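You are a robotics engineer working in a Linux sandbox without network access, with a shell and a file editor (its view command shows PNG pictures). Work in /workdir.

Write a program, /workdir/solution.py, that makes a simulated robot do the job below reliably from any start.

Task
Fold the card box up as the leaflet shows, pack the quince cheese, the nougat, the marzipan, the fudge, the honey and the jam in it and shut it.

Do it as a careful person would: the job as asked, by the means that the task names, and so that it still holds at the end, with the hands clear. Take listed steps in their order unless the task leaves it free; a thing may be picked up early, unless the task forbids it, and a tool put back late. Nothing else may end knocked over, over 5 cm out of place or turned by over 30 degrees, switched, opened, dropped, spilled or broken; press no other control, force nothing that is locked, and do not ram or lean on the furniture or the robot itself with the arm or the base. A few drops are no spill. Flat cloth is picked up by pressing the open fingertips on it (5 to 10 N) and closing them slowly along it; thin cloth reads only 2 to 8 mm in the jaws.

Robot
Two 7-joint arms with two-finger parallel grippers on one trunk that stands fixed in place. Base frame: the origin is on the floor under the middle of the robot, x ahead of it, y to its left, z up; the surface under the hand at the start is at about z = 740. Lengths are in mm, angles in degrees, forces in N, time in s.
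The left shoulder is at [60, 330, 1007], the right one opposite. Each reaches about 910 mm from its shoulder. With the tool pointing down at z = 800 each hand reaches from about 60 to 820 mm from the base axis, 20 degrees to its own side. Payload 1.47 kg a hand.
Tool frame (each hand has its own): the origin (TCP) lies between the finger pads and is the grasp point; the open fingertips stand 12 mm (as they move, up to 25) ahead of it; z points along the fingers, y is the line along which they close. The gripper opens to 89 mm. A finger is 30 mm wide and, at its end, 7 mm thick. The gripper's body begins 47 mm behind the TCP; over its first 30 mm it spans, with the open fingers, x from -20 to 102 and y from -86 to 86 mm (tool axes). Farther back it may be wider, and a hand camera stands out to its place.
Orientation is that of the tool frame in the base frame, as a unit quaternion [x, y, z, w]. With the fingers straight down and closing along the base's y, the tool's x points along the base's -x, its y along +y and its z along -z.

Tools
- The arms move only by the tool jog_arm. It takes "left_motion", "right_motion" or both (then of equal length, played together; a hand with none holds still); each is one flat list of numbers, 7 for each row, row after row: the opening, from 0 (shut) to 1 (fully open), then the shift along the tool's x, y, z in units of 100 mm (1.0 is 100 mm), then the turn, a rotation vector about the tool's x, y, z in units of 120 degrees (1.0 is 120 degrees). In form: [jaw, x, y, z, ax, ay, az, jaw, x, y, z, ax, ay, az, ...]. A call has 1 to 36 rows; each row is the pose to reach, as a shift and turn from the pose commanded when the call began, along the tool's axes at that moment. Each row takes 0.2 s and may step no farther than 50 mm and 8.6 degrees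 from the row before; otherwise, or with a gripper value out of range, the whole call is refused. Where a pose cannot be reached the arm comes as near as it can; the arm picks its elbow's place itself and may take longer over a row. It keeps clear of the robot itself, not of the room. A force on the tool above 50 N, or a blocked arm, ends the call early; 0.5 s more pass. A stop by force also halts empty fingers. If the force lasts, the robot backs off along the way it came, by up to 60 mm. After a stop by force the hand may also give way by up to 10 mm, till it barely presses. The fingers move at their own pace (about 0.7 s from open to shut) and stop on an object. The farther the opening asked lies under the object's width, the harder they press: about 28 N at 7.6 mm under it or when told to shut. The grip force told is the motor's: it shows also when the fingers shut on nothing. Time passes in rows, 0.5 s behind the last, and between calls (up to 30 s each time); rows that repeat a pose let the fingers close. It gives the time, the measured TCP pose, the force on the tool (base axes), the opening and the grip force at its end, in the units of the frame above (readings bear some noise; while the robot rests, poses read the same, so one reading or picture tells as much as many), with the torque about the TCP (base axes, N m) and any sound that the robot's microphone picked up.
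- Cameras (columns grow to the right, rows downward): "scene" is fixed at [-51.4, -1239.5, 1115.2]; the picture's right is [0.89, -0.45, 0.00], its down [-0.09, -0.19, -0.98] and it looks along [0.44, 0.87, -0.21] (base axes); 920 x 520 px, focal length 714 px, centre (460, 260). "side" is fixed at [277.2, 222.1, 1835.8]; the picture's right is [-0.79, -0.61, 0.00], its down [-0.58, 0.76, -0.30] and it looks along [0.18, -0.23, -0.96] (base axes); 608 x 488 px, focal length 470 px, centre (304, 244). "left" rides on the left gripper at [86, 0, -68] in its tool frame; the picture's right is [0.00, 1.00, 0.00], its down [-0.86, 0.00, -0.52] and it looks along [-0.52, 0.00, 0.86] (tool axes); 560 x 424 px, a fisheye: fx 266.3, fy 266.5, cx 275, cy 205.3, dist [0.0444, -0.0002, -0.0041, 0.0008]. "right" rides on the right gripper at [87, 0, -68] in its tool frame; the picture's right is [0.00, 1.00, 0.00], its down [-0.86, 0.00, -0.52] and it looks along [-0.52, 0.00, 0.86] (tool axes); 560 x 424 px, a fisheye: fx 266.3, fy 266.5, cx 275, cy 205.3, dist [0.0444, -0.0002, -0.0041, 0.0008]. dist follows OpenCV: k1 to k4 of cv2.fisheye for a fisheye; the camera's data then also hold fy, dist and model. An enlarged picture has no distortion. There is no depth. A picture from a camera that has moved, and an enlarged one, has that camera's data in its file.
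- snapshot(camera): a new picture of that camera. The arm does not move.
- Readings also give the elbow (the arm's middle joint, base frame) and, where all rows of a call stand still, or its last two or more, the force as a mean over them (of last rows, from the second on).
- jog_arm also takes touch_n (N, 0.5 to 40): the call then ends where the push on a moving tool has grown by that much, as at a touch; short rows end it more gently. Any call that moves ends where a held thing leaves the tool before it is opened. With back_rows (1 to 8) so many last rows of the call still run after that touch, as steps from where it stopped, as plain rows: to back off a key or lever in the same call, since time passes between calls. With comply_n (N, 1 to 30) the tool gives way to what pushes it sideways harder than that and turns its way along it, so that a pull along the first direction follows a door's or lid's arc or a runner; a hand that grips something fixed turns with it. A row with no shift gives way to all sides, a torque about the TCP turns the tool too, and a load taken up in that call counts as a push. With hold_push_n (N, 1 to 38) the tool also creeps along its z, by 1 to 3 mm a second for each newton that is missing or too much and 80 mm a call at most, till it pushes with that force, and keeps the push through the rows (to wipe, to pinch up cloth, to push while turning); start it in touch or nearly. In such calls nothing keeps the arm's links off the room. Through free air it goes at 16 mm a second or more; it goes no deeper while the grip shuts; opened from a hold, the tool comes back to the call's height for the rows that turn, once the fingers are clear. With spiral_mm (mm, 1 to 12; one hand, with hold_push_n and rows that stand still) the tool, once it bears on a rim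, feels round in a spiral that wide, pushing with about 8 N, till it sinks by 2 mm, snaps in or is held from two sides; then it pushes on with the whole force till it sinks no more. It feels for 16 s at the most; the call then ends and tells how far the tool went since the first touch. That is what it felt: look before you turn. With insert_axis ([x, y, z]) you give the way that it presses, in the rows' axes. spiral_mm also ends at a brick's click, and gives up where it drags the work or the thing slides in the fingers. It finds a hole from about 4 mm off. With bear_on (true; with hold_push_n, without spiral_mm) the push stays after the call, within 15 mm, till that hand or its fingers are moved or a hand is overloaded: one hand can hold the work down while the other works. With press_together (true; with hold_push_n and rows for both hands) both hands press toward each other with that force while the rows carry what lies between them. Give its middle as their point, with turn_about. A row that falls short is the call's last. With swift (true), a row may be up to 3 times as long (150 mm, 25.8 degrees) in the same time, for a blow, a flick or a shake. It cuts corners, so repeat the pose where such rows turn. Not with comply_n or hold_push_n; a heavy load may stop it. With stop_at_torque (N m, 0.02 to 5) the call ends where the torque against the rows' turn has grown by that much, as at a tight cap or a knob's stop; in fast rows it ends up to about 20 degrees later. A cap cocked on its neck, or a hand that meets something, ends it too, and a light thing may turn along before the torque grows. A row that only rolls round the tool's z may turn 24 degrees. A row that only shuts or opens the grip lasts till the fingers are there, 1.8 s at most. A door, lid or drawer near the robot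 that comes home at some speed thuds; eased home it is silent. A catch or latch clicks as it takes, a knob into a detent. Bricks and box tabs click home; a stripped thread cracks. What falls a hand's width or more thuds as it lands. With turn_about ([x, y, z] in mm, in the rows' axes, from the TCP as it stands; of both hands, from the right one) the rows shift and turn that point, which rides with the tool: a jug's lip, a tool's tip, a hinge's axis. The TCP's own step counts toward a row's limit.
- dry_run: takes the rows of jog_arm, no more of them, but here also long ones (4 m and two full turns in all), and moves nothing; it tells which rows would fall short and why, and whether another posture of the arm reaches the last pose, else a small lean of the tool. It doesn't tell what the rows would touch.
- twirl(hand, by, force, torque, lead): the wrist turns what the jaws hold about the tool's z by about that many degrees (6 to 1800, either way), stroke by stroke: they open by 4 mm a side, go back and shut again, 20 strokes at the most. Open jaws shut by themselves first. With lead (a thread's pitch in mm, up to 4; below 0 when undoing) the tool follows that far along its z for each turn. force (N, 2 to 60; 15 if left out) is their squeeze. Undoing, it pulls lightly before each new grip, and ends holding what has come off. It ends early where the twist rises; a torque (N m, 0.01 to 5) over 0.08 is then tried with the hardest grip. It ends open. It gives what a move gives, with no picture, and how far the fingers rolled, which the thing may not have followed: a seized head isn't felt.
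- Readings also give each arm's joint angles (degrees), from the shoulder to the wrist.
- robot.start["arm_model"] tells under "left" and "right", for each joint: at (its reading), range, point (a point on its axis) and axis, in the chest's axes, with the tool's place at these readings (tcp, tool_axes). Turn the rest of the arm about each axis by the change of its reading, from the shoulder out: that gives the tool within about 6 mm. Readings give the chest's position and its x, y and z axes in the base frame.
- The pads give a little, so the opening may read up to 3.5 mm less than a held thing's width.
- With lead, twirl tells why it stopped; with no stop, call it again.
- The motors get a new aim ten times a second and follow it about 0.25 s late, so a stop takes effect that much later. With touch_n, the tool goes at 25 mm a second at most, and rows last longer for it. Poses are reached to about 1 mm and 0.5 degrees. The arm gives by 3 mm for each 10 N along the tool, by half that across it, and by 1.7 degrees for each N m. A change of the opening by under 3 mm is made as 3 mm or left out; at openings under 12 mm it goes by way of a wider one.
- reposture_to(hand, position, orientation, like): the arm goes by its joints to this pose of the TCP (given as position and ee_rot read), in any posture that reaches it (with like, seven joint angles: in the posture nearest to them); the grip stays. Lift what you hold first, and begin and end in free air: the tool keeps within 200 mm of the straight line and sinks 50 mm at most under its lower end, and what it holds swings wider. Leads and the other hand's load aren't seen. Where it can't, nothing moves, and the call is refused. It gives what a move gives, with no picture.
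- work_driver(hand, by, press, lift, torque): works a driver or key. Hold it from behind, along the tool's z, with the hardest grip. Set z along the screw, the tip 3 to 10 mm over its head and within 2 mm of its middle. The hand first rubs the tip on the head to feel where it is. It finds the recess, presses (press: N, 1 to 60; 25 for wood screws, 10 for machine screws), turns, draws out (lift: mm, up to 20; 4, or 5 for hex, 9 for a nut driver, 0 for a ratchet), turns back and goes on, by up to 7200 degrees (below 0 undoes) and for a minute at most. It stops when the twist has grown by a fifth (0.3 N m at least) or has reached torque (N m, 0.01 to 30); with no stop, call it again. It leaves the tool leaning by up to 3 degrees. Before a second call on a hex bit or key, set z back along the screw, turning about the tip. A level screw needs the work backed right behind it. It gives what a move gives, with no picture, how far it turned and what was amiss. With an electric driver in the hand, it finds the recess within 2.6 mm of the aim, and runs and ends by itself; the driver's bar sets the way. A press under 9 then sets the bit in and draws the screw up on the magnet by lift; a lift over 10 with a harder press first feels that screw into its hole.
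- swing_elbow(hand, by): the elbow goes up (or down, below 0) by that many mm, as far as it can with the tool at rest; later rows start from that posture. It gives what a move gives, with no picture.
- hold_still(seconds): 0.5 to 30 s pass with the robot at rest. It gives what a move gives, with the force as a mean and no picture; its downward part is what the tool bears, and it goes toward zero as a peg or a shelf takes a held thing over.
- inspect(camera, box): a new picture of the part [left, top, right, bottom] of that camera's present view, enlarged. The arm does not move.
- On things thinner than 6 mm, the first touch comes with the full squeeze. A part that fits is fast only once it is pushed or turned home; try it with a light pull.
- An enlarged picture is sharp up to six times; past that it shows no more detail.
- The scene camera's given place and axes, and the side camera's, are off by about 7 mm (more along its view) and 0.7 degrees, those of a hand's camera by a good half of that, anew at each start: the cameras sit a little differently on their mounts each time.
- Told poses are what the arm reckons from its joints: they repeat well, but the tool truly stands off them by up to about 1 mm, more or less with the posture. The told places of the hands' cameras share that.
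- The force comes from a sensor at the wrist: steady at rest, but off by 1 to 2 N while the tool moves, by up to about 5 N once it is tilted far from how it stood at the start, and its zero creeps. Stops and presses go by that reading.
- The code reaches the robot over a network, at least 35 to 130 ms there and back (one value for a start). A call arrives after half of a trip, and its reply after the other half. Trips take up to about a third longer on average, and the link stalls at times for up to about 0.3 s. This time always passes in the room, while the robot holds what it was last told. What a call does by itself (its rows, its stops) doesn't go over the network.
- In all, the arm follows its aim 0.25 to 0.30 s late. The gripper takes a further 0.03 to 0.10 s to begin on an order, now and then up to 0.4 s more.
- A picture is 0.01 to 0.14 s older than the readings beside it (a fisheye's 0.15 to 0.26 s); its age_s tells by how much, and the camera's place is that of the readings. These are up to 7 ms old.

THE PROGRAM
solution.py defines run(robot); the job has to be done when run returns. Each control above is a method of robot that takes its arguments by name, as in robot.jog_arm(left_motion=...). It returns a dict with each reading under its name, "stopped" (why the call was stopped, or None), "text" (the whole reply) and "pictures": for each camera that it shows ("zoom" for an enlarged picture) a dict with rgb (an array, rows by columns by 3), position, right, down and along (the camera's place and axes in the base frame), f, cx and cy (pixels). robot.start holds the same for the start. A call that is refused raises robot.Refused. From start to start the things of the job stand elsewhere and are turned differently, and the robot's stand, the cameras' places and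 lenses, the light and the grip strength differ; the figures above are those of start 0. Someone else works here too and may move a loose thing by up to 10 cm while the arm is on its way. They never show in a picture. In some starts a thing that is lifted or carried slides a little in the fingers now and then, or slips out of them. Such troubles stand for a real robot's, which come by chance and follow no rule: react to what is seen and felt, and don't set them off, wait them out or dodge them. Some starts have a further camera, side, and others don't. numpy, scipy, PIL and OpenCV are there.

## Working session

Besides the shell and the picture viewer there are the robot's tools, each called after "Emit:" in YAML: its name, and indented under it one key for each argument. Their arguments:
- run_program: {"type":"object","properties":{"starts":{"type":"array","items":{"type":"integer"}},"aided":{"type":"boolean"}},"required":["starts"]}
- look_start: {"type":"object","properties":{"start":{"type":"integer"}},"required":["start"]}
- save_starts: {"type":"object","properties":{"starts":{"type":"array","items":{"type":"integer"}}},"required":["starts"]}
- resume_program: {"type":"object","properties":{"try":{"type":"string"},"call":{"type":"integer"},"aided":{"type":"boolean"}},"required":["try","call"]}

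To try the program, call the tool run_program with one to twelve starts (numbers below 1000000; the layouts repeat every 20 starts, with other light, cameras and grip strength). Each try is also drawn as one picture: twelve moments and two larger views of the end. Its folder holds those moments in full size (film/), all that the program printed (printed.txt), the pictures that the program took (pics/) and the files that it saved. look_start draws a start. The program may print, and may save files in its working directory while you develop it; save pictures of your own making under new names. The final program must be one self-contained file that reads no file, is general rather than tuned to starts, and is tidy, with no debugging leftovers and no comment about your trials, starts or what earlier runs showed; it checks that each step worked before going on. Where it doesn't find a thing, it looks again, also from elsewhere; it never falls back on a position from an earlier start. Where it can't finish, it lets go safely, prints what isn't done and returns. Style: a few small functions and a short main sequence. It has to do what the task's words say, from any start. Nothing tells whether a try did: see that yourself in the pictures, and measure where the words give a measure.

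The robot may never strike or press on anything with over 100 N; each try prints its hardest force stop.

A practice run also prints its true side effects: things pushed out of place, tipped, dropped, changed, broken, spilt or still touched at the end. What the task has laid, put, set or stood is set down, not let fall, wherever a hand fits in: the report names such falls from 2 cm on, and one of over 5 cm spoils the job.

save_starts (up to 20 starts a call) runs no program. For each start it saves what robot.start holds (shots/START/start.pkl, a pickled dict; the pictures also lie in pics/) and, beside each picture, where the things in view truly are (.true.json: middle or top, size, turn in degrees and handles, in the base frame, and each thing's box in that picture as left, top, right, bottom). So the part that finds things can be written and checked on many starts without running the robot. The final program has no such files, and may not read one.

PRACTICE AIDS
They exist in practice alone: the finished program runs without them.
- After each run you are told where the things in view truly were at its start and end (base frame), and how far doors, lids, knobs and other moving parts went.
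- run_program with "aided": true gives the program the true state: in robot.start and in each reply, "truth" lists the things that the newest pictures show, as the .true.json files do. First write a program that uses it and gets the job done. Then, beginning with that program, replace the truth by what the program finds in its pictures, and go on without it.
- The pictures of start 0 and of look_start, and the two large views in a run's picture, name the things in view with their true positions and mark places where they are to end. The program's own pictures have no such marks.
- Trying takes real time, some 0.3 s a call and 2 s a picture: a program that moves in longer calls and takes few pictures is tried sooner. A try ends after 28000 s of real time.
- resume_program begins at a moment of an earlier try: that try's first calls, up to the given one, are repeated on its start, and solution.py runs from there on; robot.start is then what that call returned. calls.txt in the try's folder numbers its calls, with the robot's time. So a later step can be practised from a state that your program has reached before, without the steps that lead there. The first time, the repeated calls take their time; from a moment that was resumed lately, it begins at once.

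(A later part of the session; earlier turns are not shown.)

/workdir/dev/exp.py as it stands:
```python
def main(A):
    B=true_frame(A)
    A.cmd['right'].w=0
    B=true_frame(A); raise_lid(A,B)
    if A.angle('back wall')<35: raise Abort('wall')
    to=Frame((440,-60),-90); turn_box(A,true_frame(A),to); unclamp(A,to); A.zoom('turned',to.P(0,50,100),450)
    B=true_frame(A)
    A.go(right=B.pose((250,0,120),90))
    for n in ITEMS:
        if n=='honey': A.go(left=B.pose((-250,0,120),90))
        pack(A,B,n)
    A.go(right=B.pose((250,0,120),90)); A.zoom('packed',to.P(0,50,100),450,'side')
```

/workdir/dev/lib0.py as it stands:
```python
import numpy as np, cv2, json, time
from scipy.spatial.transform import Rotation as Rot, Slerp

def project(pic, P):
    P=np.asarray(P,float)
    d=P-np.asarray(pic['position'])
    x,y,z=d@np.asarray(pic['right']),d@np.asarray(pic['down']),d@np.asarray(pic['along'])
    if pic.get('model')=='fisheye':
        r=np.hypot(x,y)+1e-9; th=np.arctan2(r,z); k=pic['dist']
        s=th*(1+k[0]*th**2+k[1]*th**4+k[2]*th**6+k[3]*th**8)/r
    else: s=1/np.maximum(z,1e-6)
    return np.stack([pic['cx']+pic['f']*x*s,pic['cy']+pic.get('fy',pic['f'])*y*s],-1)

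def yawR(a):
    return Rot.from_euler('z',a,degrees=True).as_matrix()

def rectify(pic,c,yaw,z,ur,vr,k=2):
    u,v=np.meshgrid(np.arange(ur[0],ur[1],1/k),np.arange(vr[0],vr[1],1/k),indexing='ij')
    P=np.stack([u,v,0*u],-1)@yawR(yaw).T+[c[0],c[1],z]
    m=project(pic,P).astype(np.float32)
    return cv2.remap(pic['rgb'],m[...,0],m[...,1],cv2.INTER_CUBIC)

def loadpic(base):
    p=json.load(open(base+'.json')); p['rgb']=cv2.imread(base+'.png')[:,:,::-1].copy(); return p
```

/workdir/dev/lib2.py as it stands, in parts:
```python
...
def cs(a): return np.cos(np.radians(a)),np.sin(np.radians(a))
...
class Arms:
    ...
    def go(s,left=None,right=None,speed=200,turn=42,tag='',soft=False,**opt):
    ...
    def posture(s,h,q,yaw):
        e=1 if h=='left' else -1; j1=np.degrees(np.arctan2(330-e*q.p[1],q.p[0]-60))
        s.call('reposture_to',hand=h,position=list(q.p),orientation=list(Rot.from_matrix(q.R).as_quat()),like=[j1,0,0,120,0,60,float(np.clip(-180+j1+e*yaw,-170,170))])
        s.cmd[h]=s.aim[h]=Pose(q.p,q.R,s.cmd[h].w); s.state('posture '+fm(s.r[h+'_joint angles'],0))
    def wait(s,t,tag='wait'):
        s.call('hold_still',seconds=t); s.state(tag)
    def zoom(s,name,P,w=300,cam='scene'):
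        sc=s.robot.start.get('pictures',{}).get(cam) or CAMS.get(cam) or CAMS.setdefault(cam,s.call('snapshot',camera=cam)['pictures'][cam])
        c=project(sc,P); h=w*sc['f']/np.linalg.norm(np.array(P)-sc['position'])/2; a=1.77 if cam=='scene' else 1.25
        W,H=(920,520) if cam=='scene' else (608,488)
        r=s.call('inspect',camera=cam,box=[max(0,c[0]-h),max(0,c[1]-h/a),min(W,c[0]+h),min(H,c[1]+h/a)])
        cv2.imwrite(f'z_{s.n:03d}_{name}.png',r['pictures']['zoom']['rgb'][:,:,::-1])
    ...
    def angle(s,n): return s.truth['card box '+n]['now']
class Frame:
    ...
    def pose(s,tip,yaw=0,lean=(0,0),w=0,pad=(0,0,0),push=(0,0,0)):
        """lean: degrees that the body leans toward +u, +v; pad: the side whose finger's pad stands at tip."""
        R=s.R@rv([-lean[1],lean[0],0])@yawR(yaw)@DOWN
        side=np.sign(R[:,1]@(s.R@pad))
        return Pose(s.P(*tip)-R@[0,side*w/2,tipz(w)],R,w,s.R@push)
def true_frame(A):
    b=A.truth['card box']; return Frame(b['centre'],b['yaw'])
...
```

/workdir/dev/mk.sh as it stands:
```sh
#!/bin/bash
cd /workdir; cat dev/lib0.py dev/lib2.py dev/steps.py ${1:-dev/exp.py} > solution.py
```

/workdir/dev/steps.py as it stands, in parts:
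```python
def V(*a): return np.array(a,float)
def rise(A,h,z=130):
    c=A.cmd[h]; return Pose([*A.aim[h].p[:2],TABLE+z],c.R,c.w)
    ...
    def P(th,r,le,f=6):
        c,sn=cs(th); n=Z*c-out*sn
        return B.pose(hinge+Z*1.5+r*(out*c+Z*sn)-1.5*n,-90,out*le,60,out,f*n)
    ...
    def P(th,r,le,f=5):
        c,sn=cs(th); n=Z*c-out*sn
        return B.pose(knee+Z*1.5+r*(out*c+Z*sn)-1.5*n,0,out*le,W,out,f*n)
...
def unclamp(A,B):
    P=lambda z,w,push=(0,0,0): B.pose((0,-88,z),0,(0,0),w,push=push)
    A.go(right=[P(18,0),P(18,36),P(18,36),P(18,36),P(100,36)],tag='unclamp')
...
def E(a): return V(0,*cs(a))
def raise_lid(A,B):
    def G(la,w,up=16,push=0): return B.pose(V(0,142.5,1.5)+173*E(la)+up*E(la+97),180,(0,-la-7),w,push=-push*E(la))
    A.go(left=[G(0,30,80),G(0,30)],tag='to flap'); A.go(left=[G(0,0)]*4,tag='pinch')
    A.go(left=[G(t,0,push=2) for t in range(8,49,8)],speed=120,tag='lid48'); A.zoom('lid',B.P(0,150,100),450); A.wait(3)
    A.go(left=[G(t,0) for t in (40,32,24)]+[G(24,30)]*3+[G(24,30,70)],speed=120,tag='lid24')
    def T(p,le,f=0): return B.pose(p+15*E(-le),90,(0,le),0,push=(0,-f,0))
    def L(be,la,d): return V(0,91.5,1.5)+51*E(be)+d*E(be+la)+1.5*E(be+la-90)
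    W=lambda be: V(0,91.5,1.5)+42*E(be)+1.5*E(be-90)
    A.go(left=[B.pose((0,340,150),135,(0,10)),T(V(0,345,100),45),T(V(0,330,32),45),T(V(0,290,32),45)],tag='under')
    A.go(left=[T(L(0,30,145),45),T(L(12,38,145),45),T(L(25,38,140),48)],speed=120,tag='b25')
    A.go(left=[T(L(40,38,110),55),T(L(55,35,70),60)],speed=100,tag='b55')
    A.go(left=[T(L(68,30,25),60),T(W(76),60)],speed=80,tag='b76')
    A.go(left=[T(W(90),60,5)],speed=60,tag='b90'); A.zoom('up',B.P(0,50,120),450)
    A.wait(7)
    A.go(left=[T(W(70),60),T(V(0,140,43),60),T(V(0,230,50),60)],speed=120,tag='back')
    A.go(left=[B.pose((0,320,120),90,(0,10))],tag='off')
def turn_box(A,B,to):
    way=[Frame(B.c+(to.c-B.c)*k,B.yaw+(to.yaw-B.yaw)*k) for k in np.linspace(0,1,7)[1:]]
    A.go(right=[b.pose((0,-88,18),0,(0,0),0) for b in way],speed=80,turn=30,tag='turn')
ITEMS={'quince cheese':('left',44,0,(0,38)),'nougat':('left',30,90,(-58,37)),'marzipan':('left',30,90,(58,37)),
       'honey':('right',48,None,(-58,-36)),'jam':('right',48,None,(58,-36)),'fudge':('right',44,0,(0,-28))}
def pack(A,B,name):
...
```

View /workdir/tmp/m.png

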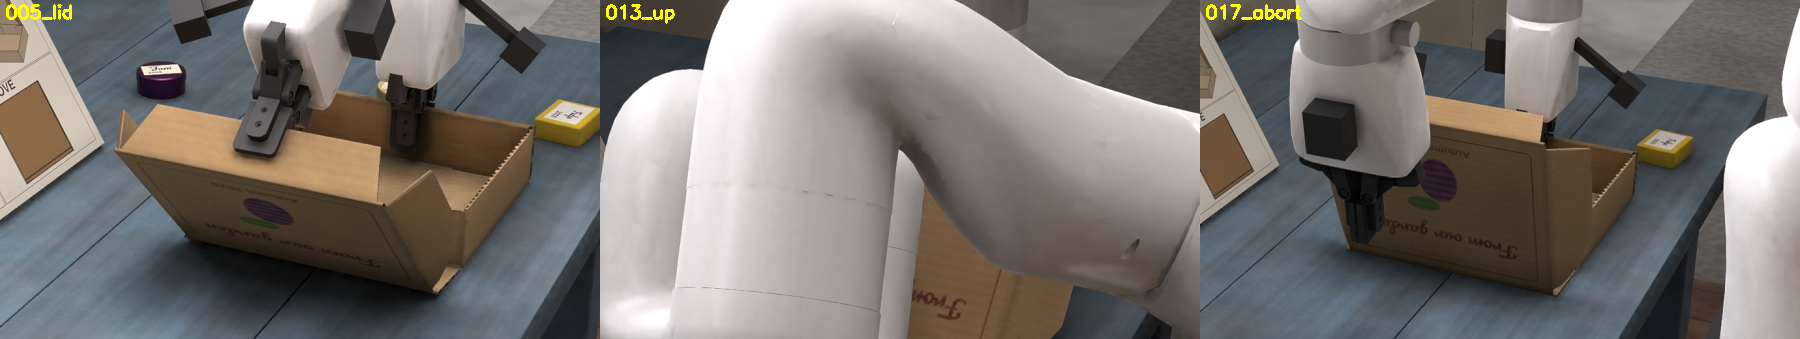

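```bash
cd /workdir; python3 - <<'E'
s=open('dev/steps.py').read()
a=s.index('def raise_lid'); b=s.index('def turn_box')
s=s[:a]+'''def raise_lid(A,B):
    H=V(0,91.5,1.5)
    def G(th,w,up=16,pull=0): return B.pose(H+224*E(th)+up*E(th+97),180,(0,-th-7),w,push=pull*E(th)+pull*.4*E(th+90))
    A.go(left=[G(0,30,80),G(0,30)],tag='to flap'); A.go(left=[G(0,0)]*4,tag='pinch')
    A.go(left=[G(t,0,pull=3) for t in range(7,43,7)],speed=120,tag='lid42'); A.zoom('lid',B.P(0,150,100),450); A.wait(2)
    A.go(left=[G(t,0) for t in (35,28,21)]+[G(21,30)]*3+[G(21,30,70)],speed=120,tag='lid21')
    def T(p,le=45,f=0): return B.pose(p+15*E(-le),90,(0,le),0,push=(0,-f,0))
    def L(be,la,d=145): return H+51*E(be)+d*E(be+la)+1.5*E(be+la-90)
    A.go(left=[B.pose((0,340,170),135,(0,10)),T(V(0,350,110)),T(V(0,335,40)),T(V(0,290,40))],tag='under')
    A.go(left=[T(L(be,8)) for be in (15,28,40)],speed=120,tag='b40')
    A.go(left=[T(L(be,10)) for be in (52,64,76,88)],speed=120,tag='b88')
    A.go(left=[T(L(90,28),45,1.5)],speed=80,tag='l28'); A.zoom('up',B.P(0,50,120),450)
    A.wait(7)
    A.go(left=[T(L(be,10)) for be in (85,70,55,42)]+[T(V(0,300,150))],speed=150,tag='back')
    A.go(left=[B.pose((0,360,170),90,(0,10))],tag='off')
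'''+s[b:]
open('dev/steps.py','w').write(s)
E
dev/mk.sh; python3 dev/fake.py
```

```text
time 36.0
```

Emit:
resume_program:
  try: "046_start11"
  call: 155
  aided: true

```text
start 11: the program crashed; ended at 325 s after 15 calls; force stops 0; side effects: sweets box front is still touched; sweets box inner is still touched; picture: runs/048_start11/film.png
truly, at the start (base frame, mm): card box middle [422.0, 18.0, 741.0], turned -1.0 degrees; quince cheese middle [314.0, 449.0, 750.0], turned 50.0 degrees; card box inside top [422.0, 19.0, 743.0], turned -1.0 degrees; nougat middle [455.0, 439.0, 749.0], turned 58.0 degrees; marzipan middle [617.0, 451.0, 749.0], turned -80.0 degrees; fudge middle [296.0, -303.0, 750.0], turned 82.0 degrees; honey middle [452.0, -295.0, 751.0], turned 9.0 degrees; jam middle [675.0, -236.0, 751.0], turned -145.0 degrees; card box inner wall middle [419.0, -157.0, 741.0], turned to -0.0 degrees (shut 90.0, open 0.0); card box wall top middle [420.0, -129.0, 741.0], turned to -0.0 degrees (shut 90.0, open 0.0); card box front wall middle [420.0, -100.0, 741.0], turned to -0.0 degrees (shut 90.0, open 0.0); card box lid middle [426.0, 247.0, 741.0], turned to 0.0 degrees (shut 90.0, open 0.0); card box back wall middle [424.0, 135.0, 741.0], turned to -0.0 degrees (shut 90.0, open 0.0); card box right front ear middle [552.0, -102.0, 741.0], turned to -0.0 degrees (shut 90.0, open 0.0); card box left lid wing middle [304.0, 252.0, 741.0], turned to 0.0 degrees (shut 90.0, open 0.0); card box right lid wing middle [548.0, 248.0, 741.0], turned to 0.0 degrees (shut 90.0, open 0.0)
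truly, at the end (base frame, mm): card box middle [406.0, -92.0, 742.0], turned -1.0 degrees; quince cheese middle [314.0, 449.0, 750.0], turned 50.0 degrees; card box inside top [406.0, -90.0, 743.0], turned -1.0 degrees; nougat middle [455.0, 439.0, 749.0], turned 58.0 degrees; marzipan middle [617.0, 451.0, 749.0], turned -80.0 degrees; fudge middle [296.0, -303.0, 750.0], turned 82.0 degrees; honey middle [452.0, -295.0, 751.0], turned 9.0 degrees; jam middle [675.0, -236.0, 751.0], turned -145.0 degrees; card box inner wall middle [404.0, -177.0, 768.0], turned to 93.6 degrees (shut 90.0, open 0.0); card box front wall middle [404.0, -183.0, 767.0], turned to 90.0 degrees (shut 90.0, open 0.0); card box wall top middle [404.0, -180.0, 793.0], turned to 87.0 degrees (shut 90.0, open 0.0); card box left front ear middle [327.0, -179.0, 767.0], turned to 89.6 degrees (shut 90.0, open 0.0); card box right front ear middle [482.0, -181.0, 768.0], turned to 89.6 degrees (shut 90.0, open 0.0); card box left side middle [299.0, -90.0, 767.0], turned to 89.7 degrees (shut 90.0, open 0.0); card box right side middle [513.0, -94.0, 767.0], turned to 89.1 degrees (shut 90.0, open 0.0); card box lid flap middle [411.0, 213.0, 796.0], turned to 98.2 degrees (shut 90.0, open 0.0)
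truly, parts that move: card box inner wall turns from 90 (shut) to 0 (open) degrees: -0 at the start, -0 to 94.8 on the way, 93.6 at the end; card box wall top turns from 90 (shut) to 0 (open) degrees: -0 at the start, -0 to 87 on the way, 87 at the end; card box front wall turns from 90 (shut) to 0 (open) degrees: -0 at the start, -0 to 90.5 on the way, 90 at the end; card box lid turns from 90 (shut) to 0 (open) degrees: 0 at the start, 0 to 33.9 on the way, 11 at the end; card box back wall turns from 90 (shut) to 0 (open) degrees: -0 at the start, -0 to -0 on the way, -0 at the end; card box right front ear turns from 90 (shut) to 0 (open) degrees: -0 at the start, -0 to 89.6 on the way, 89.6 at the end; card box left lid wing turns from 90 (shut) to 0 (open) degrees: 0 at the start, 0 to 65.4 on the way, 65.4 at the end; card box right lid wing turns from 90 (shut) to 0 (open) degrees: 0 at the start, 0 to 66.2 on the way, 66.2 at the end
Traceback (most recent call last):
  File "solution.py", line 134, in run
    try: main(A)
         ~~~~^^^
  File "solution.py", line 284, in main
    if A.angle('back wall')<35: raise Abort('wall')
       ~~~~~~~^^^^^^^^^^^^^
  File "solution.py", line 119, in angle
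    def angle(s,n): return s.truth['card box '+n]['now']
                           ~~~~~~~^^^^^^^^^^^^^^^
KeyError: 'card box back wall'
```

```bash
cd /workdir; dev/rep | sed -E 's/(fw|iw|wt|Lfe|Rfe|Ls|Rs|Lbe|Rbe|Lw|Rw)=[0-9]* //g'
```

```text
#1 t291 to flap | (406,-92)y-1 flap=98 | L:w30 R:F(-2,-0,7)w10 
#2 t293 pinch | (406,-91)y-1 flap=97 | L:w3 R:F(-1,1,6)w10 
#3 t296 lid42 | (407,-90)y-1 TILT3 lid=34 flap=90 | L:e(1,-1,2)F(1,-1,-4)w3 R:e(1,1,-1)F(0,1,5)w10 
#6 t299 wait | (407,-90)y-1 TILT2 lid=33 flap=91 | L:e(1,-1,1)F(-0,-1,-3)w3 R:e(1,1,-1)F(-0,1,7)w10 
#7 t303 lid21 | (406,-92)y-1 lid=9 flap=93 | L:w30 R:F(-1,0,5)w9 
#8 t307 under | (406,-94)y-1 lid=5 flap=130 | L:e(-0,2,-0)F(0,3,0)w0 R:e(-0,-2,-1)F(1,-3,3)w10 
#9 t309 b40 | (406,-92)y-1 lid=11 flap=98 | L:w0 R:e(-0,0,-2)F(0,-0,5)w10 
#10 t311 b88 | (406,-92)y-1 | L:w0 R:e(-0,0,-2)F(0,0,3)w10 
#11 t312 l28 | (406,-92)y-1 | L:w0 R:e(0,0,-2)F(-0,0,4)w10 
#13 t320 wait | (406,-92)y-1 | L:w0 R:e(-0,0,-2)F(-0,0,4)w9 
#14 t323 back | (406,-92)y-1 flap=98 | L:w0 R:e(-0,0,-2)F(0,-0,3)w9 
#15 t325 off | (406,-92)y-1 flap=98 | L:w0 R:e(0,0,-2)F(1,1,6)w9 
/workdir/runs/048_start11 2
```

View /workdir/tmp/m.png

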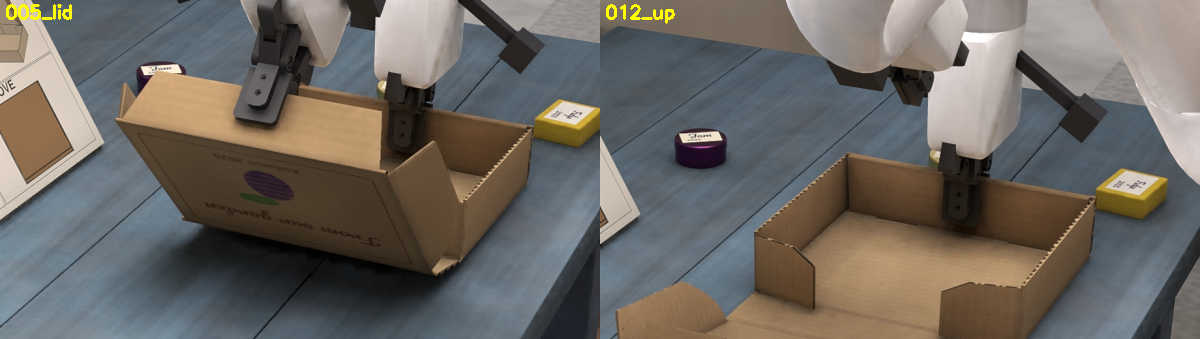

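```bash
cd /workdir; cat >> dev/steps.py <<'E'
def reear(A,B,h,s,e,end,wait):
    P=lambda u,v,w,z=20: B.pose((s*u,e*(v+15),z),e*90,(0,0),w,(-s,0,0))
    c,sn=cs(end); u=106.5-34*sn+1.5*c; v=88+34*c+1.5*sn
    A.go(**{h:[P(86,112,25,90),P(86,112,25)]})
    A.go(**{h:[P(86,80,25),P(88,62,23),P(u,v,111-u)]},speed=80,tag='earend'); A.wait(wait)
    A.go(**{h:[P(86,70,25),P(86,100,25),P(86,100,25,90)]},speed=80,tag='earoff')
E
python3 - <<'E'
s=open('dev/exp.py').read()
s=s.replace("    A.cmd['right'].w=0\n","    A.cmd['right'].w=0\n    A.go(left=B.pose((0,250,110),180))\n    for s in (1,-1): reear(A,true_frame(A),'left',s,1,155,7)\n    A.go(left=B.pose((0,250,110),180))\n")
s=s.replace("A.angle('back wall')<35","A.truth['card box lid flap']['centre'][2]<900")
open('dev/exp.py','w').write(s)
E
dev/mk.sh; python3 dev/fake.py
```

```text
Traceback (most recent call last):
  File "/workdir/dev/fake.py", line 40, in <module>
    F=Fake(int(sys.argv[1]) if len(sys.argv)>1 else 11); S.Arms.give=lambda s,h: (lambda F:0*F); S.run(F); print('time',F.r['time_s'])
                                                                                                 ~~~~~^^^
  File "/workdir/solution.py", line 134, in run
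    try: main(A)
         ~~~~^^^
  File "/workdir/solution.py", line 293, in main
    if A.truth['card box lid flap']['centre'][2]<900: raise Abort('wall')
       ~~~~~~~^^^^^^^^^^^^^^^^^^^^^
KeyError: 'card box lid flap'
```

Emit:
resume_program:
  try: "046_start11"
  call: 155
  aided: true

```text
start 11: the program ran to its end; ended at 360 s after 26 calls; force stops 0; side effects: sweets box front is still touched; sweets box inner is still touched; picture: runs/049_start11/film.png
truly, at the start (base frame, mm): card box middle [422.0, 18.0, 741.0], turned -1.0 degrees; quince cheese middle [314.0, 449.0, 750.0], turned 50.0 degrees; card box inside top [422.0, 19.0, 743.0], turned -1.0 degrees; nougat middle [455.0, 439.0, 749.0], turned 58.0 degrees; marzipan middle [617.0, 451.0, 749.0], turned -80.0 degrees; fudge middle [296.0, -303.0, 750.0], turned 82.0 degrees; honey middle [452.0, -295.0, 751.0], turned 9.0 degrees; jam middle [675.0, -236.0, 751.0], turned -145.0 degrees; card box inner wall middle [419.0, -157.0, 741.0], turned to -0.0 degrees (shut 90.0, open 0.0); card box wall top middle [420.0, -129.0, 741.0], turned to -0.0 degrees (shut 90.0, open 0.0); card box front wall middle [420.0, -100.0, 741.0], turned to -0.0 degrees (shut 90.0, open 0.0); card box lid middle [426.0, 247.0, 741.0], turned to 0.0 degrees (shut 90.0, open 0.0); card box back wall middle [424.0, 135.0, 741.0], turned to -0.0 degrees (shut 90.0, open 0.0); card box right front ear middle [552.0, -102.0, 741.0], turned to -0.0 degrees (shut 90.0, open 0.0); card box left lid wing middle [304.0, 252.0, 741.0], turned to 0.0 degrees (shut 90.0, open 0.0); card box right lid wing middle [548.0, 248.0, 741.0], turned to 0.0 degrees (shut 90.0, open 0.0)
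truly, at the end (base frame, mm): card box middle [405.0, -92.0, 742.0], turned -1.0 degrees; quince cheese middle [314.0, 449.0, 750.0], turned 50.0 degrees; card box inside top [406.0, -90.0, 743.0], turned -1.0 degrees; nougat middle [455.0, 439.0, 749.0], turned 58.0 degrees; marzipan middle [617.0, 451.0, 749.0], turned -80.0 degrees; fudge middle [296.0, -303.0, 750.0], turned 82.0 degrees; honey middle [452.0, -295.0, 751.0], turned 9.0 degrees; jam middle [675.0, -236.0, 751.0], turned -145.0 degrees; card box inner wall middle [404.0, -177.0, 768.0], turned to 94.0 degrees (shut 90.0, open 0.0); card box front wall middle [404.0, -183.0, 767.0], turned to 90.0 degrees (shut 90.0, open 0.0); card box wall top middle [404.0, -180.0, 793.0], turned to 86.6 degrees (shut 90.0, open 0.0); card box right front ear middle [481.0, -181.0, 767.0], turned to 89.6 degrees (shut 90.0, open 0.0); card box left front ear middle [327.0, -179.0, 767.0], turned to 89.6 degrees (shut 90.0, open 0.0); card box right side middle [512.0, -94.0, 767.0], turned to 90.0 degrees (shut 90.0, open 0.0); card box left side middle [299.0, -90.0, 767.0], turned to 90.1 degrees (shut 90.0, open 0.0); card box lid flap middle [411.0, 217.0, 790.0], turned to 98.2 degrees (shut 90.0, open 0.0)
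truly, parts that move: card box inner wall turns from 90 (shut) to 0 (open) degrees: -0 at the start, -0 to 94.8 on the way, 94 at the end; card box wall top turns from 90 (shut) to 0 (open) degrees: -0 at the start, -0 to 86.6 on the way, 86.6 at the end; card box front wall turns from 90 (shut) to 0 (open) degrees: -0 at the start, -0 to 90.4 on the way, 90 at the end; card box lid turns from 90 (shut) to 0 (open) degrees: 0 at the start, -2.5 to 12.9 on the way, -1.2 at the end; card box back wall turns from 90 (shut) to 0 (open) degrees: -0 at the start, -0 to -0 on the way, -0 at the end; card box right front ear turns from 90 (shut) to 0 (open) degrees: -0 at the start, -0 to 89.6 on the way, 89.6 at the end; card box left lid wing turns from 90 (shut) to 0 (open) degrees: 0 at the start, 0 to 65.4 on the way, 65.4 at the end; card box right lid wing turns from 90 (shut) to 0 (open) degrees: 0 at the start, 0 to 66.2 on the way, 66.2 at the end
```

```bash
cd /workdir; dev/rep | sed -E 's/(fw|iw|wt|Lfe|Rfe|Ls|Rs|Lw|Rw)=[0-9]* //g'
```

```text
#1 t291  | (406,-92)y-1 flap=98 | L:w0 R:F(-0,1,4)w10 
#2 t295  | (406,-92)y-1 Rbe=74 | L:w26 R:F(-2,-0,7)w10 
#3 t297 earend | (406,-92)y-1 Rbe=153 | L:w21 R:F(1,1,4)w10 
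#4 t304 wait | (406,-92)y-1 Rbe=152 | L:w20 R:F(0,0,5)w10 
#5 t307 earoff | (406,-92)y-1 Rbe=90 | L:w24 R:F(-1,-1,5)w10 
#6 t309  | (406,-92)y-1 Lbe=77 | L:w24 R:F(-2,-0,7)w10 
#7 t311 earend | (405,-92)y-1 Lbe=151 | L:F(1,1,-0)w21 R:F(-2,-1,6)w10 
#8 t319 wait | (405,-92)y-1 Lbe=151 | L:F(1,1,-1)w21 R:F(-1,-0,5)w10 
#9 t321 earoff | (406,-92)y-1 Lbe=89 | L:w25 R:F(-1,0,5)w9 
#10 t324  | (406,-92)y-1 flap=98 | L:w0 R:F(-0,0,3)w9 
#11 t326 to flap | (406,-92)y-1 flap=98 | L:w30 R:F(-1,0,4)w9 
#12 t328 pinch | (406,-91)y-1 flap=97 | L:F(0,-0,1)w3 R:e(-0,1,-1)F(-0,1,4)w10 
#13 t331 lid42 | (406,-92)y-1 TILT1 lid=13 flap=94 | L:F(1,1,-1)w3 R:F(-0,0,2)w10 
#16 t334 wait | (406,-91)y-1 TILT1 lid=13 flap=95 | L:F(1,1,-1)w3 R:e(-0,1,-1)F(-1,-0,5)w9 
#17 t338 lid21 | (405,-92)y-1 lid=-2 flap=96 | L:w30 R:e(-0,1,-2)F(0,0,3)w9 
#18 t342 under | (406,-93)y-1 lid=-2 flap=133 | L:F(0,2,-0)w0 R:e(-0,-0,-2)F(1,-1,2)w10 
#19 t344 b40 | (406,-92)y-1 flap=98 | L:w0 R:e(-0,0,-2)F(-0,-0,2)w10 
#20 t346 b88 | (406,-92)y-1 Lbe=89 Rbe=90 | L:w0 R:e(-0,0,-2)F(1,1,1)w10 
#21 t348 l28 | (406,-92)y-1 Lbe=89 Rbe=90 | L:w0 R:e(-0,0,-2)F(1,1,1)w9 
#23 t355 wait | (406,-92)y-1 Rbe=90 | L:w0 R:e(-0,0,-2)F(0,0,2)w9 
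#24 t359 back | (406,-92)y-1 flap=98 | L:w0 R:e(-0,0,-2)F(-0,-0,2)w9 
#25 t360 off | (405,-92)y-1 flap=98 | L:w0 R:e(-0,0,-2)F(1,1,1)w9 
ABORT wall
/workdir/runs/049_start11 3
```

View /workdir/tmp/m.png

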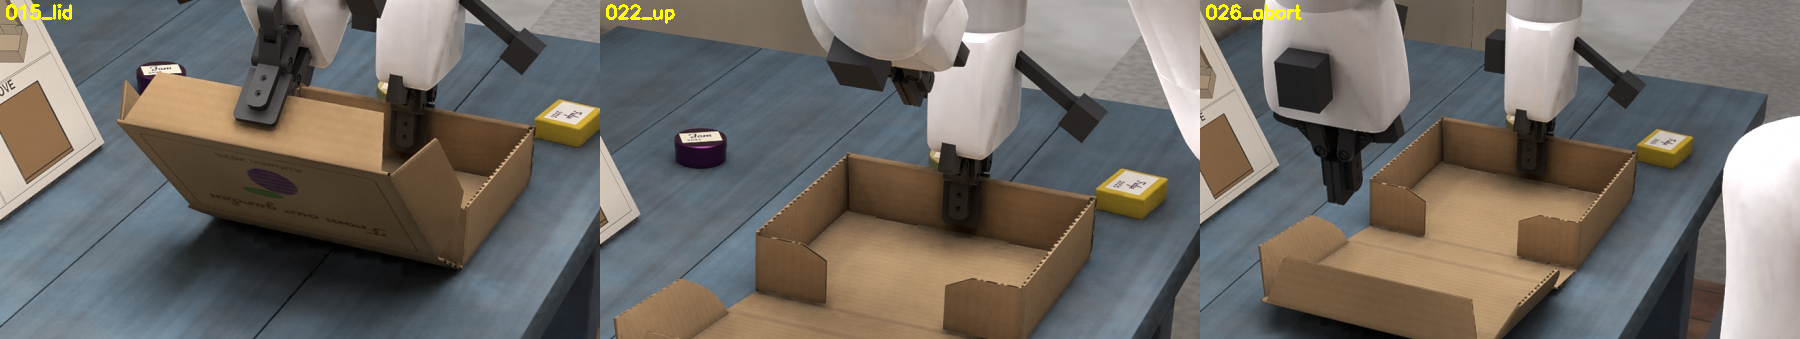

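```bash
cd /workdir; python3 - <<'E'
s=open('dev/steps.py').read()
a=s.index('def raise_lid'); b=s.index('def turn_box')
s=s[:a]+'''def raise_lid(A,B):
    H=V(0,91.5,1.5)
    def G(th,w,up=16,pull=0): return B.pose(H+224*E(th)+up*E(th+97),180,(0,-th-7),w,push=pull*E(th)+pull*.4*E(th+90))
    A.go(left=[G(0,30,80),G(0,30)],tag='to flap'); A.go(left=[G(0,0)]*4,tag='pinch')
    A.go(left=[G(t,0,pull=3) for t in np.linspace(0,47,7)[1:]],speed=120,tag='lid47'); A.wait(3)
    A.go(left=[G(t,0) for t in (38,30,22,14)]+[G(14,40)]*3+[G(14,40,55)],speed=150,tag='lid14')
    def T(p,le=45): return B.pose(p,180,(0,le),86,V(0,1,0))
    A.go(left=[T(V(0,360,100),10),T(V(0,350,40)),T(V(0,335,14)),T(V(0,298,14))],tag='under')
    A.go(left=[T(H+207*E(t)) for t in (14,24,34,44)],speed=120,tag='b44')
    A.go(left=[T(H+205*E(t),50) for t in (54,64,74,84,94)],speed=120,tag='b94')
    A.go(left=[T(H+203*E(105),50)],speed=80,tag='b105'); A.zoom('up',B.P(0,50,120),450)
    A.wait(7)
    A.go(left=[T(H+205*E(t),50) for t in (95,85,75,65,55)]+[T(H+290*E(50),50)],speed=150,tag='back')
    A.go(left=[B.pose((0,360,200),180,(0,10),60)],tag='off')
'''+s[b:]
open('dev/steps.py','w').write(s)
s=open('dev/exp.py').read()
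s=s.replace("    A.go(left=B.pose((0,250,110),180))\n    for s in (1,-1): reear(A,true_frame(A),'left',s,1,155,7)\n    A.go(left=B.pose((0,250,110),180))\n","")
open('dev/exp.py','w').write(s)
E
dev/mk.sh; python3 dev/fake.py 2>&1 | grep clear
```

```text
(no output)
```

Emit:
resume_program:
  try: "049_start11"
  call: 165
  aided: true

```text
start 11: the program ran to its end; ended at 441 s after 56 calls; force stops 0; side effects: none; picture: runs/050_start11/film.png
truly, at the start (base frame, mm): card box middle [422.0, 18.0, 741.0], turned -1.0 degrees; quince cheese middle [314.0, 449.0, 750.0], turned 50.0 degrees; card box inside top [422.0, 19.0, 743.0], turned -1.0 degrees; nougat middle [455.0, 439.0, 749.0], turned 58.0 degrees; marzipan middle [617.0, 451.0, 749.0], turned -80.0 degrees; fudge middle [296.0, -303.0, 750.0], turned 82.0 degrees; honey middle [452.0, -295.0, 751.0], turned 9.0 degrees; jam middle [675.0, -236.0, 751.0], turned -145.0 degrees; card box inner wall middle [419.0, -157.0, 741.0], turned to -0.0 degrees (shut 90.0, open 0.0); card box wall top middle [420.0, -129.0, 741.0], turned to -0.0 degrees (shut 90.0, open 0.0); card box front wall middle [420.0, -100.0, 741.0], turned to -0.0 degrees (shut 90.0, open 0.0); card box lid middle [426.0, 247.0, 741.0], turned to 0.0 degrees (shut 90.0, open 0.0); card box back wall middle [424.0, 135.0, 741.0], turned to -0.0 degrees (shut 90.0, open 0.0); card box right front ear middle [552.0, -102.0, 741.0], turned to -0.0 degrees (shut 90.0, open 0.0); card box left lid wing middle [304.0, 252.0, 741.0], turned to 0.0 degrees (shut 90.0, open 0.0); card box right lid wing middle [548.0, 248.0, 741.0], turned to 0.0 degrees (shut 90.0, open 0.0)
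truly, at the end (base frame, mm): card box middle [447.0, -153.0, 741.0], turned -91.0 degrees; quince cheese middle [481.0, -158.0, 753.0], turned 179.0 degrees; card box inside top [449.0, -153.0, 743.0], turned -91.0 degrees; nougat middle [480.0, -92.0, 752.0], turned -87.0 degrees; marzipan middle [484.0, -221.0, 752.0], turned 93.0 degrees; fudge middle [296.0, -303.0, 750.0], turned 82.0 degrees; honey middle [409.0, -87.0, 754.0], turned 28.0 degrees; jam middle [673.0, -237.0, 751.0], turned -143.0 degrees; card box right lid wing middle [674.0, -277.0, 776.0], turned to 13.5 degrees (shut 90.0, open 0.0); card box lid middle [673.0, -155.0, 771.0], turned to -3.3 degrees (shut 90.0, open 0.0); card box lid flap middle [751.0, -156.0, 808.0], turned to 97.0 degrees (shut 90.0, open 0.0); card box right back ear middle [535.0, -232.0, 767.0], turned to 89.3 degrees (shut 90.0, open 0.0); card box back wall middle [563.0, -154.0, 748.0], turned to 14.5 degrees (shut 90.0, open 0.0); card box left lid wing middle [674.0, -45.0, 789.0], turned to 65.2 degrees (shut 90.0, open 0.0); card box left back ear middle [536.0, -76.0, 767.0], turned to 89.0 degrees (shut 90.0, open 0.0); card box right side middle [446.0, -260.0, 767.0], turned to 90.0 degrees (shut 90.0, open 0.0)
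truly, parts that move: card box inner wall turns from 90 (shut) to 0 (open) degrees: -0 at the start, -0 to 94.8 on the way, 92.4 at the end; card box wall top turns from 90 (shut) to 0 (open) degrees: -0 at the start, -0 to 86.8 on the way, 86.8 at the end; card box front wall turns from 90 (shut) to 0 (open) degrees: -0 at the start, -0 to 90.4 on the way, 89.4 at the end; card box lid turns from 90 (shut) to 0 (open) degrees: 0 at the start, -11.7 to 19.5 on the way, -3.3 at the end; card box back wall turns from 90 (shut) to 0 (open) degrees: -0 at the start, -0 to 38.5 on the way, 14.5 at the end; card box right front ear turns from 90 (shut) to 0 (open) degrees: -0 at the start, -0 to -0 on the way, -0 at the end; card box left lid wing turns from 90 (shut) to 0 (open) degrees: 0 at the start, 0 to 65.4 on the way, 65.2 at the end; card box right lid wing turns from 90 (shut) to 0 (open) degrees: 0 at the start, -5 to 66.2 on the way, 13.5 at the end
```

```bash
cd /workdir; dev/rep | sed -E 's/(fw|iw|wt|Lfe|Rfe|Ls|Rs|Lw|Rw|Lbe|Rbe)=[0-9]* //g'
```

```text
#1 t326 to flap | (406,-92)y-1 flap=98 | L:w30 R:F(0,1,3)w9 
#2 t328 pinch | (406,-92)y-1 flap=97 | L:F(-0,2,-0)w3 R:F(0,-0,4)w9 
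#3 t331 lid47 | (406,-92)y-1 TILT1 lid=13 flap=94 | L:F(0,1,-1)w3 R:F(-1,0,4)w10 
#4 t335 wait | (406,-92)y-1 TILT1 lid=12 flap=94 | L:e(-0,-0,2)F(0,1,-1)w3 R:F(-0,-0,4)w10 
#5 t338 lid14 | (405,-92)y-1 flap=97 | L:F(0,1,-1)w40 R:F(1,1,2)w10 
#6 t341 under | (405,-92)y-1 flap=97 | L:w86 R:F(0,1,2)w9 
#7 t343 b44 | (406,-92)y-1 TILT1 lid=10 flap=97 | L:F(-1,1,-1)w86 R:F(0,0,3)w9 
#8 t346 b94 | (405,-92)y-1 lid=11 flap=97 | L:F(-0,2,-0)w86 R:F(-0,0,3)w9 
#9 t347 b105 | (406,-92)y-1 lid=20 flap=97 | L:F(-0,2,-0)w86 R:F(-1,-1,3)w9 
#12 t355 wait | (406,-92)y-1 lid=20 flap=97 | L:F(-0,2,-0)w86 R:F(0,-1,3)w9 
#13 t358 back | (406,-92)y-1 lid=7 flap=97 | L:w86 R:F(0,-0,2)w9 
#14 t360 off | (405,-92)y-1 flap=97 | L:w60 R:F(-0,0,2)w9 
#15 t364 turn | (440,-59)y-90 TILT1 | L:w60 R:w10 
#16 t366 unclamp | (439,-60)y-90 | L:w60 R:w36 
#19 t372 posture (-61,-37,38,161,27,53,4) | (439,-60)y-90 bw=38 lid=6 | L:w60 R:e(2,1,-1)w0 
#20 t373 down | (439,-60)y-90 bw=38 lid=6 | L:w68 R:e(2,1,-1)w0 
#21 t375 grip | (439,-60)y-90 bw=38 lid=6 | L:w44 R:e(2,1,-1)w0 
#22 t376 lift | (439,-60)y-90 bw=38 lid=6 | L:F(-0,1,-1)w44 R:e(2,1,-1)w0 
#23 t378 wait | (439,-60)y-90 bw=38 lid=6 | L:F(-0,1,-1)w44 R:e(2,1,-1)w0 
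#24 t384 carry | (439,-60)y-90 bw=38 | L:F(0,1,-1)w44 R:e(2,1,-1)w0 
#25 t385 set | (439,-60)y-90 bw=38 | L:F(-0,1,-1)w44 R:e(2,1,-1)w0 
#26 t387 release | (439,-60)y-90 bw=38 | L:w53 R:e(2,1,-1)w0 
#27 t389 posture (-20,-4,4,138,0,46,-48) | (439,-60)y-90 bw=38 lid=6 | L:w53 R:e(2,1,-1)w0 
#28 t390 down | (439,-60)y-90 bw=38 lid=6 | L:w55 R:e(2,1,-1)w0 
#29 t392 grip | (439,-60)y-90 bw=38 lid=6 | L:w30 R:e(2,1,-1)w0 
#30 t393 lift | (439,-60)y-90 bw=38 lid=6 | L:w30 R:e(2,1,-1)w0 
#31 t394 wait | (439,-60)y-90 bw=38 lid=6 | L:w30 R:e(2,1,-1)w0 
#32 t400 carry | (439,-60)y-90 bw=38 | L:F(-0,0,-1)w30 R:e(2,1,-1)w0 
#33 t401 set | (439,-60)y-90 bw=38 | L:w30 R:e(2,1,-1)w0 
#34 t403 release | (439,-60)y-90 bw=38 | L:w38 R:e(2,1,-1)w0 
#35 t407 posture (-11,25,-1,100,1,55,-3) | (439,-60)y-90 bw=38 lid=6 | L:w38 R:e(2,1,-1)w0 
#36 t409 down | (439,-60)y-90 bw=38 lid=6 | L:w55 R:e(2,1,-1)w0 
#37 t410 grip | (439,-60)y-90 bw=38 lid=6 | L:w30 R:e(2,1,-1)w0 
#38 t411 lift | (439,-60)y-90 bw=38 lid=6 | L:w30 R:e(2,1,-1)w0 
#39 t412 wait | (439,-60)y-90 bw=38 lid=6 | L:w30 R:e(2,1,-1)w0 
#40 t418 carry | (439,-60)y-90 bw=38 | L:e(0,-1,2)w30 R:e(2,1,-1)w0 
#41 t419 set | (439,-60)y-90 bw=38 | L:F(-0,1,-1)w30 R:e(2,1,-1)w0 
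#42 t422 release | (439,-60)y-90 bw=38 lid=6 | L:w38 R:e(2,1,-1)w0 
#44 t425 posture (12,-6,-7,141,-1,44,-154) | (439,-60)y-90 | L:w0 R:w0 
#45 t426 down | (439,-60)y-90 | L:w0 R:w73 
#46 t428 grip | (439,-60)y-90 | L:w0 R:w48 
#47 t429 lift | (439,-60)y-90 | L:w0 R:w48 
#48 t430 wait | (439,-60)y-90 | L:w0 R:w48 
#49 t432 carry | (439,-60)y-90 bw=38 | L:w0 R:w48 
#50 t433 set | (439,-60)y-90 bw=38 | L:w0 R:w48 
#51 t435 release | (439,-60)y-90 bw=38 | L:w0 R:w56 
#52 t438 posture (-6,36,20,85,-14,61,-147) | (465,-132)y-94 bw=27 lid=5 flap=97 | L:w0 R:e(-1,2,0)w56 
#53 t439 down | (451,-146)y-92 TILT3 bw=12 lid=-10 flap=97 Rw=-5 | L:w0 R:e(4,7,15)F(-3,3,19)w78 
#54 t440 grip | (449,-153)y-90 TILT3 bw=11 lid=-12 flap=97 | L:w0 R:e(4,3,16)F(-4,-1,21)w46 
#55 t441 lift | (447,-153)y-91 bw=14 lid=-3 flap=97 | L:w0 R:e(-1,2,-1)w43 stopped in row 2 (right hand): the held thing left the tool;
ABORT lift
/workdir/runs/050_start11 3
```

View /workdir/tmp/m.png

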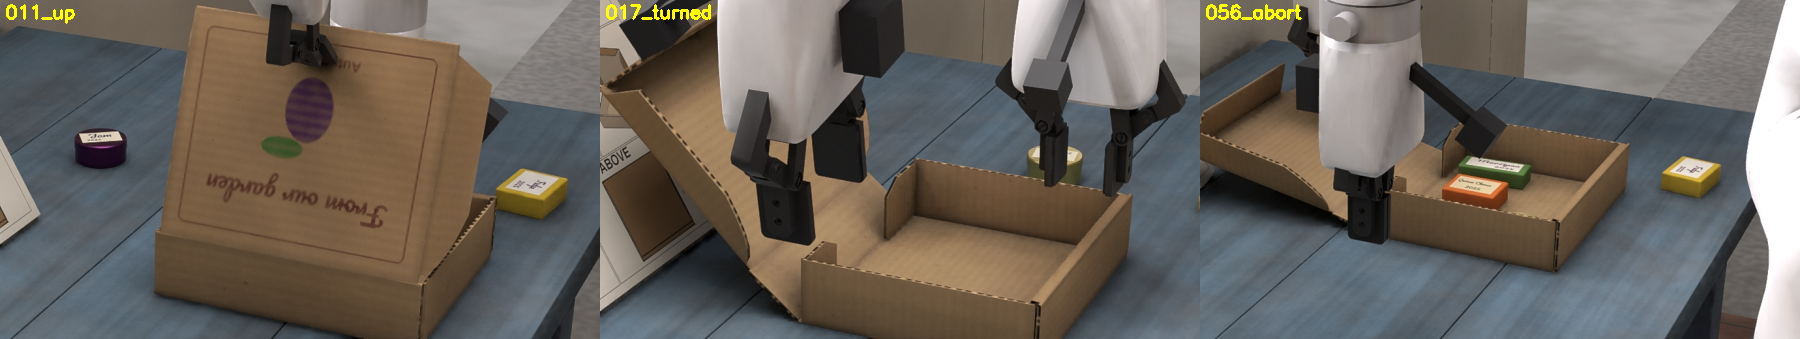

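```bash
cd /workdir
cat >> dev/steps.py <<'E'
def close_lid(A,B):
    H=V(0,91.5,1.5)
    def G(be,la,u,up=0):
        p=H+51*E(be)+125*E(be+la)+22*E(be+la+90)+Z*up
        return {h:B.pose(p+V(s*u,0,0)+15*V(s*cs(25)[0],0,-cs(25)[1]),-90+90*s+90,(s*25,0)) if 0 else B.pose(p+V(s*u,0,0)+15*V(s*cs(25)[0],0,-cs(25)[1]),90+90*s,(s*25,0)) for h,s in (('left',-1),('right',1))}
    def go(way,**k): A.go(**{h:[g[h] for g in way] for h in HANDS},**k)
    A.posture('left',B.pose((-220,60,230),0),270); A.posture('right',B.pose((220,60,230),180),-270)
    go([G(38,6,140,80),G(38,6,135)],tag='beside')
    go([G(38,6,110),G(38,6,94)],speed=40,tag='squeeze'); A.zoom('squeeze',B.P(0,80,100),500)
    go([G(50,10,94),G(62,14,94)],speed=80,tag='62')
    go([G(75,18,94),G(87,22,94)],speed=80,tag='87')
    go([G(89,35,94),G(89,50,94)],speed=80,tag='l50'); A.zoom('l50',B.P(0,0,80),400)
    go([G(89,62,94),G(89,72,94)],speed=80,tag='l72'); A.zoom('l72',B.P(0,0,80),400)
    go([G(89,72,110)],speed=30,tag='let go'); go([G(89,72,150,40)],tag='off'); A.wait(3); A.zoom('off',B.P(0,0,80),400)
E
sed -i 's/B.pose(p+V(s\*u,0,0)+15\*V(s\*cs(25)\[0\],0,-cs(25)\[1\]),-90+90\*s+90,(s\*25,0)) if 0 else //' dev/steps.py
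cat > dev/exp.py <<'E'
def main(A):
    A.cmd['right'].w=0
    B=true_frame(A)
    A.go(left=B.pose((0,480,200),90))
    to=Frame((410,60),-90); turn_box(A,B,to); unclamp(A,to)
    B=true_frame(A)
    A.go(right=B.pose((300,0,120),90))
    for n in ITEMS:
        if n=='honey': A.go(left=B.pose((-300,0,120),90))
        pack(A,B,n)
    A.go(right=B.pose((250,0,120),90)); A.zoom('packed',to.P(0,50,100),450,'side')
    close_lid(A,true_frame(A))
E
dev/mk.sh; python3 dev/fake.py 2>&1 | tail -5
```

```text
time 102.8
```

Emit:
resume_program:
  try: "050_start11"
  call: 179
  aided: true

```text
start 11: the program ran to its end; ended at 384 s after 12 calls; force stops 0; side effects: none; picture: runs/051_start11/film.png
truly, at the start (base frame, mm): card box middle [422.0, 18.0, 741.0], turned -1.0 degrees; quince cheese middle [314.0, 449.0, 750.0], turned 50.0 degrees; card box inside top [422.0, 19.0, 743.0], turned -1.0 degrees; nougat middle [455.0, 439.0, 749.0], turned 58.0 degrees; marzipan middle [617.0, 451.0, 749.0], turned -80.0 degrees; fudge middle [296.0, -303.0, 750.0], turned 82.0 degrees; honey middle [452.0, -295.0, 751.0], turned 9.0 degrees; jam middle [675.0, -236.0, 751.0], turned -145.0 degrees; card box inner wall middle [419.0, -157.0, 741.0], turned to -0.0 degrees (shut 90.0, open 0.0); card box wall top middle [420.0, -129.0, 741.0], turned to -0.0 degrees (shut 90.0, open 0.0); card box front wall middle [420.0, -100.0, 741.0], turned to -0.0 degrees (shut 90.0, open 0.0); card box lid middle [426.0, 247.0, 741.0], turned to 0.0 degrees (shut 90.0, open 0.0); card box back wall middle [424.0, 135.0, 741.0], turned to -0.0 degrees (shut 90.0, open 0.0); card box right front ear middle [552.0, -102.0, 741.0], turned to -0.0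 degrees (shut 90.0, open 0.0); card box left lid wing middle [304.0, 252.0, 741.0], turned to 0.0 degrees (shut 90.0, open 0.0); card box right lid wing middle [548.0, 248.0, 741.0], turned to 0.0 degrees (shut 90.0, open 0.0)
truly, at the end (base frame, mm): card box middle [409.0, 60.0, 741.0], turned -90.0 degrees; quince cheese middle [364.0, 303.0, 750.0], turned -36.0 degrees; card box inside top [410.0, 60.0, 743.0], turned -90.0 degrees; nougat middle [455.0, 439.0, 749.0], turned 58.0 degrees; marzipan middle [617.0, 451.0, 749.0], turned -80.0 degrees; fudge middle [296.0, -303.0, 750.0], turned 82.0 degrees; honey middle [452.0, -295.0, 751.0], turned 9.0 degrees; jam middle [675.0, -236.0, 751.0], turned -145.0 degrees; card box left side middle [408.0, 166.0, 767.0], turned to 90.1 degrees (shut 90.0, open 0.0); card box left front ear middle [320.0, 137.0, 767.0], turned to 89.6 degrees (shut 90.0, open 0.0); card box left back ear middle [497.0, 138.0, 767.0], turned to 89.3 degrees (shut 90.0, open 0.0); card box right side middle [409.0, -47.0, 767.0], turned to 90.0 degrees (shut 90.0, open 0.0); card box wall top middle [320.0, 60.0, 793.0], turned to 86.8 degrees (shut 90.0, open 0.0); card box inner wall middle [324.0, 60.0, 768.0], turned to 92.4 degrees (shut 90.0, open 0.0); card box front wall middle [317.0, 59.0, 767.0], turned to 89.4 degrees (shut 90.0, open 0.0); card box left lid wing middle [592.0, 171.0, 849.0], turned to 65.3 degrees (shut 90.0, open 0.0)
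truly, parts that move: card box inner wall turns from 90 (shut) to 0 (open) degrees: -0 at the start, -0 to 94.5 on the way, 92.4 at the end; card box wall top turns from 90 (shut) to 0 (open) degrees: -0 at the start, -0 to 86.8 on the way, 86.8 at the end; card box front wall turns from 90 (shut) to 0 (open) degrees: -0 at the start, -0 to 90.4 on the way, 89.4 at the end; card box lid turns from 90 (shut) to 0 (open) degrees: 0 at the start, -1.3 to 19.5 on the way, 6.8 at the end; card box back wall turns from 90 (shut) to 0 (open) degrees: -0 at the start, -0 to -0 on the way, -0 at the end; card box right front ear turns from 90 (shut) to 0 (open) degrees: -0 at the start, -0 to -0 on the way, -0 at the end; card box left lid wing turns from 90 (shut) to 0 (open) degrees: 0 at the start, 0 to 65.4 on the way, 65.3 at the end; card box right lid wing turns from 90 (shut) to 0 (open) degrees: 0 at the start, 0 to 66.2 on the way, 66.2 at the end
```

```bash
cd /workdir; dev/rep | sed -E 's/(fw|iw|wt|Lfe|Rfe|Ls|Rs|Lbe|Rbe)=[0-9]* //g' | grep -v -E " (down|grip|lift|wait|carry|set|release) \|[^p]*$"
```

```text
#1 t363  | (405,-92)y-1 | L:w0 R:F(-0,0,2)w9 
#2 t367 turn | (409,60)y-90 TILT1 | L:w0 R:w10 
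#3 t369 unclamp | (409,60)y-90 | L:w0 R:w36 
#5 t375 posture (-61,-37,38,161,27,53,4) | (409,60)y-90 Rw=66 | L:w0 R:e(1,0,-1)w0 
#10 t384 carry | (409,60)y-90 Lw=65 | L:e(-75,218,54)w39 R:e(1,0,-1)w0 stopped in row 13 (left hand): the held thing left the tool;
ABORT carry
/workdir/runs/051_start11 1
```

View /workdir/tmp/m.png

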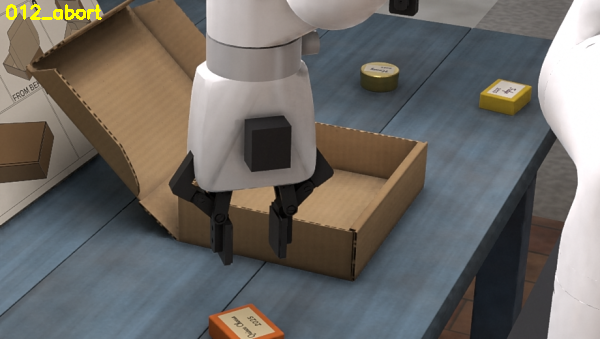

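```bash
cd /workdir; grep -B2 -A3 "left the tool" $(dev/last)/full.txt | cut -c1-300; cat > dev/exp.py <<'E'
def main(A):
    B=true_frame(A)
    for n in ITEMS:
        if n=='honey': A.go(left=B.pose((-300,0,120),90))
        for k in range(3):
            try: pack(A,B,n); break
            except Abort: A.wait(1); A.go(**{ITEMS[n][0]:rise(A,ITEMS[n][0])})
    A.go(right=B.pose((250,0,120),90)); A.zoom('packed',B.P(0,50,100),450,'side')
    close_lid(A,true_frame(A))
E
dev/mk.sh
```

```text
chest position: [-0.1, 0.2, 1007.1]
chest axes: [[1.0, 0.0001, 0.0], [-0.0001, 1.0, -0.0001], [0.0, 0.0001, 1.0]]
stopped in row 13 (left hand): the held thing left the tool; the commanded pose is now the measured one
#11 snapshot taken
#12 inspect 2.93 times; it has an f, cx and cy of its own
```

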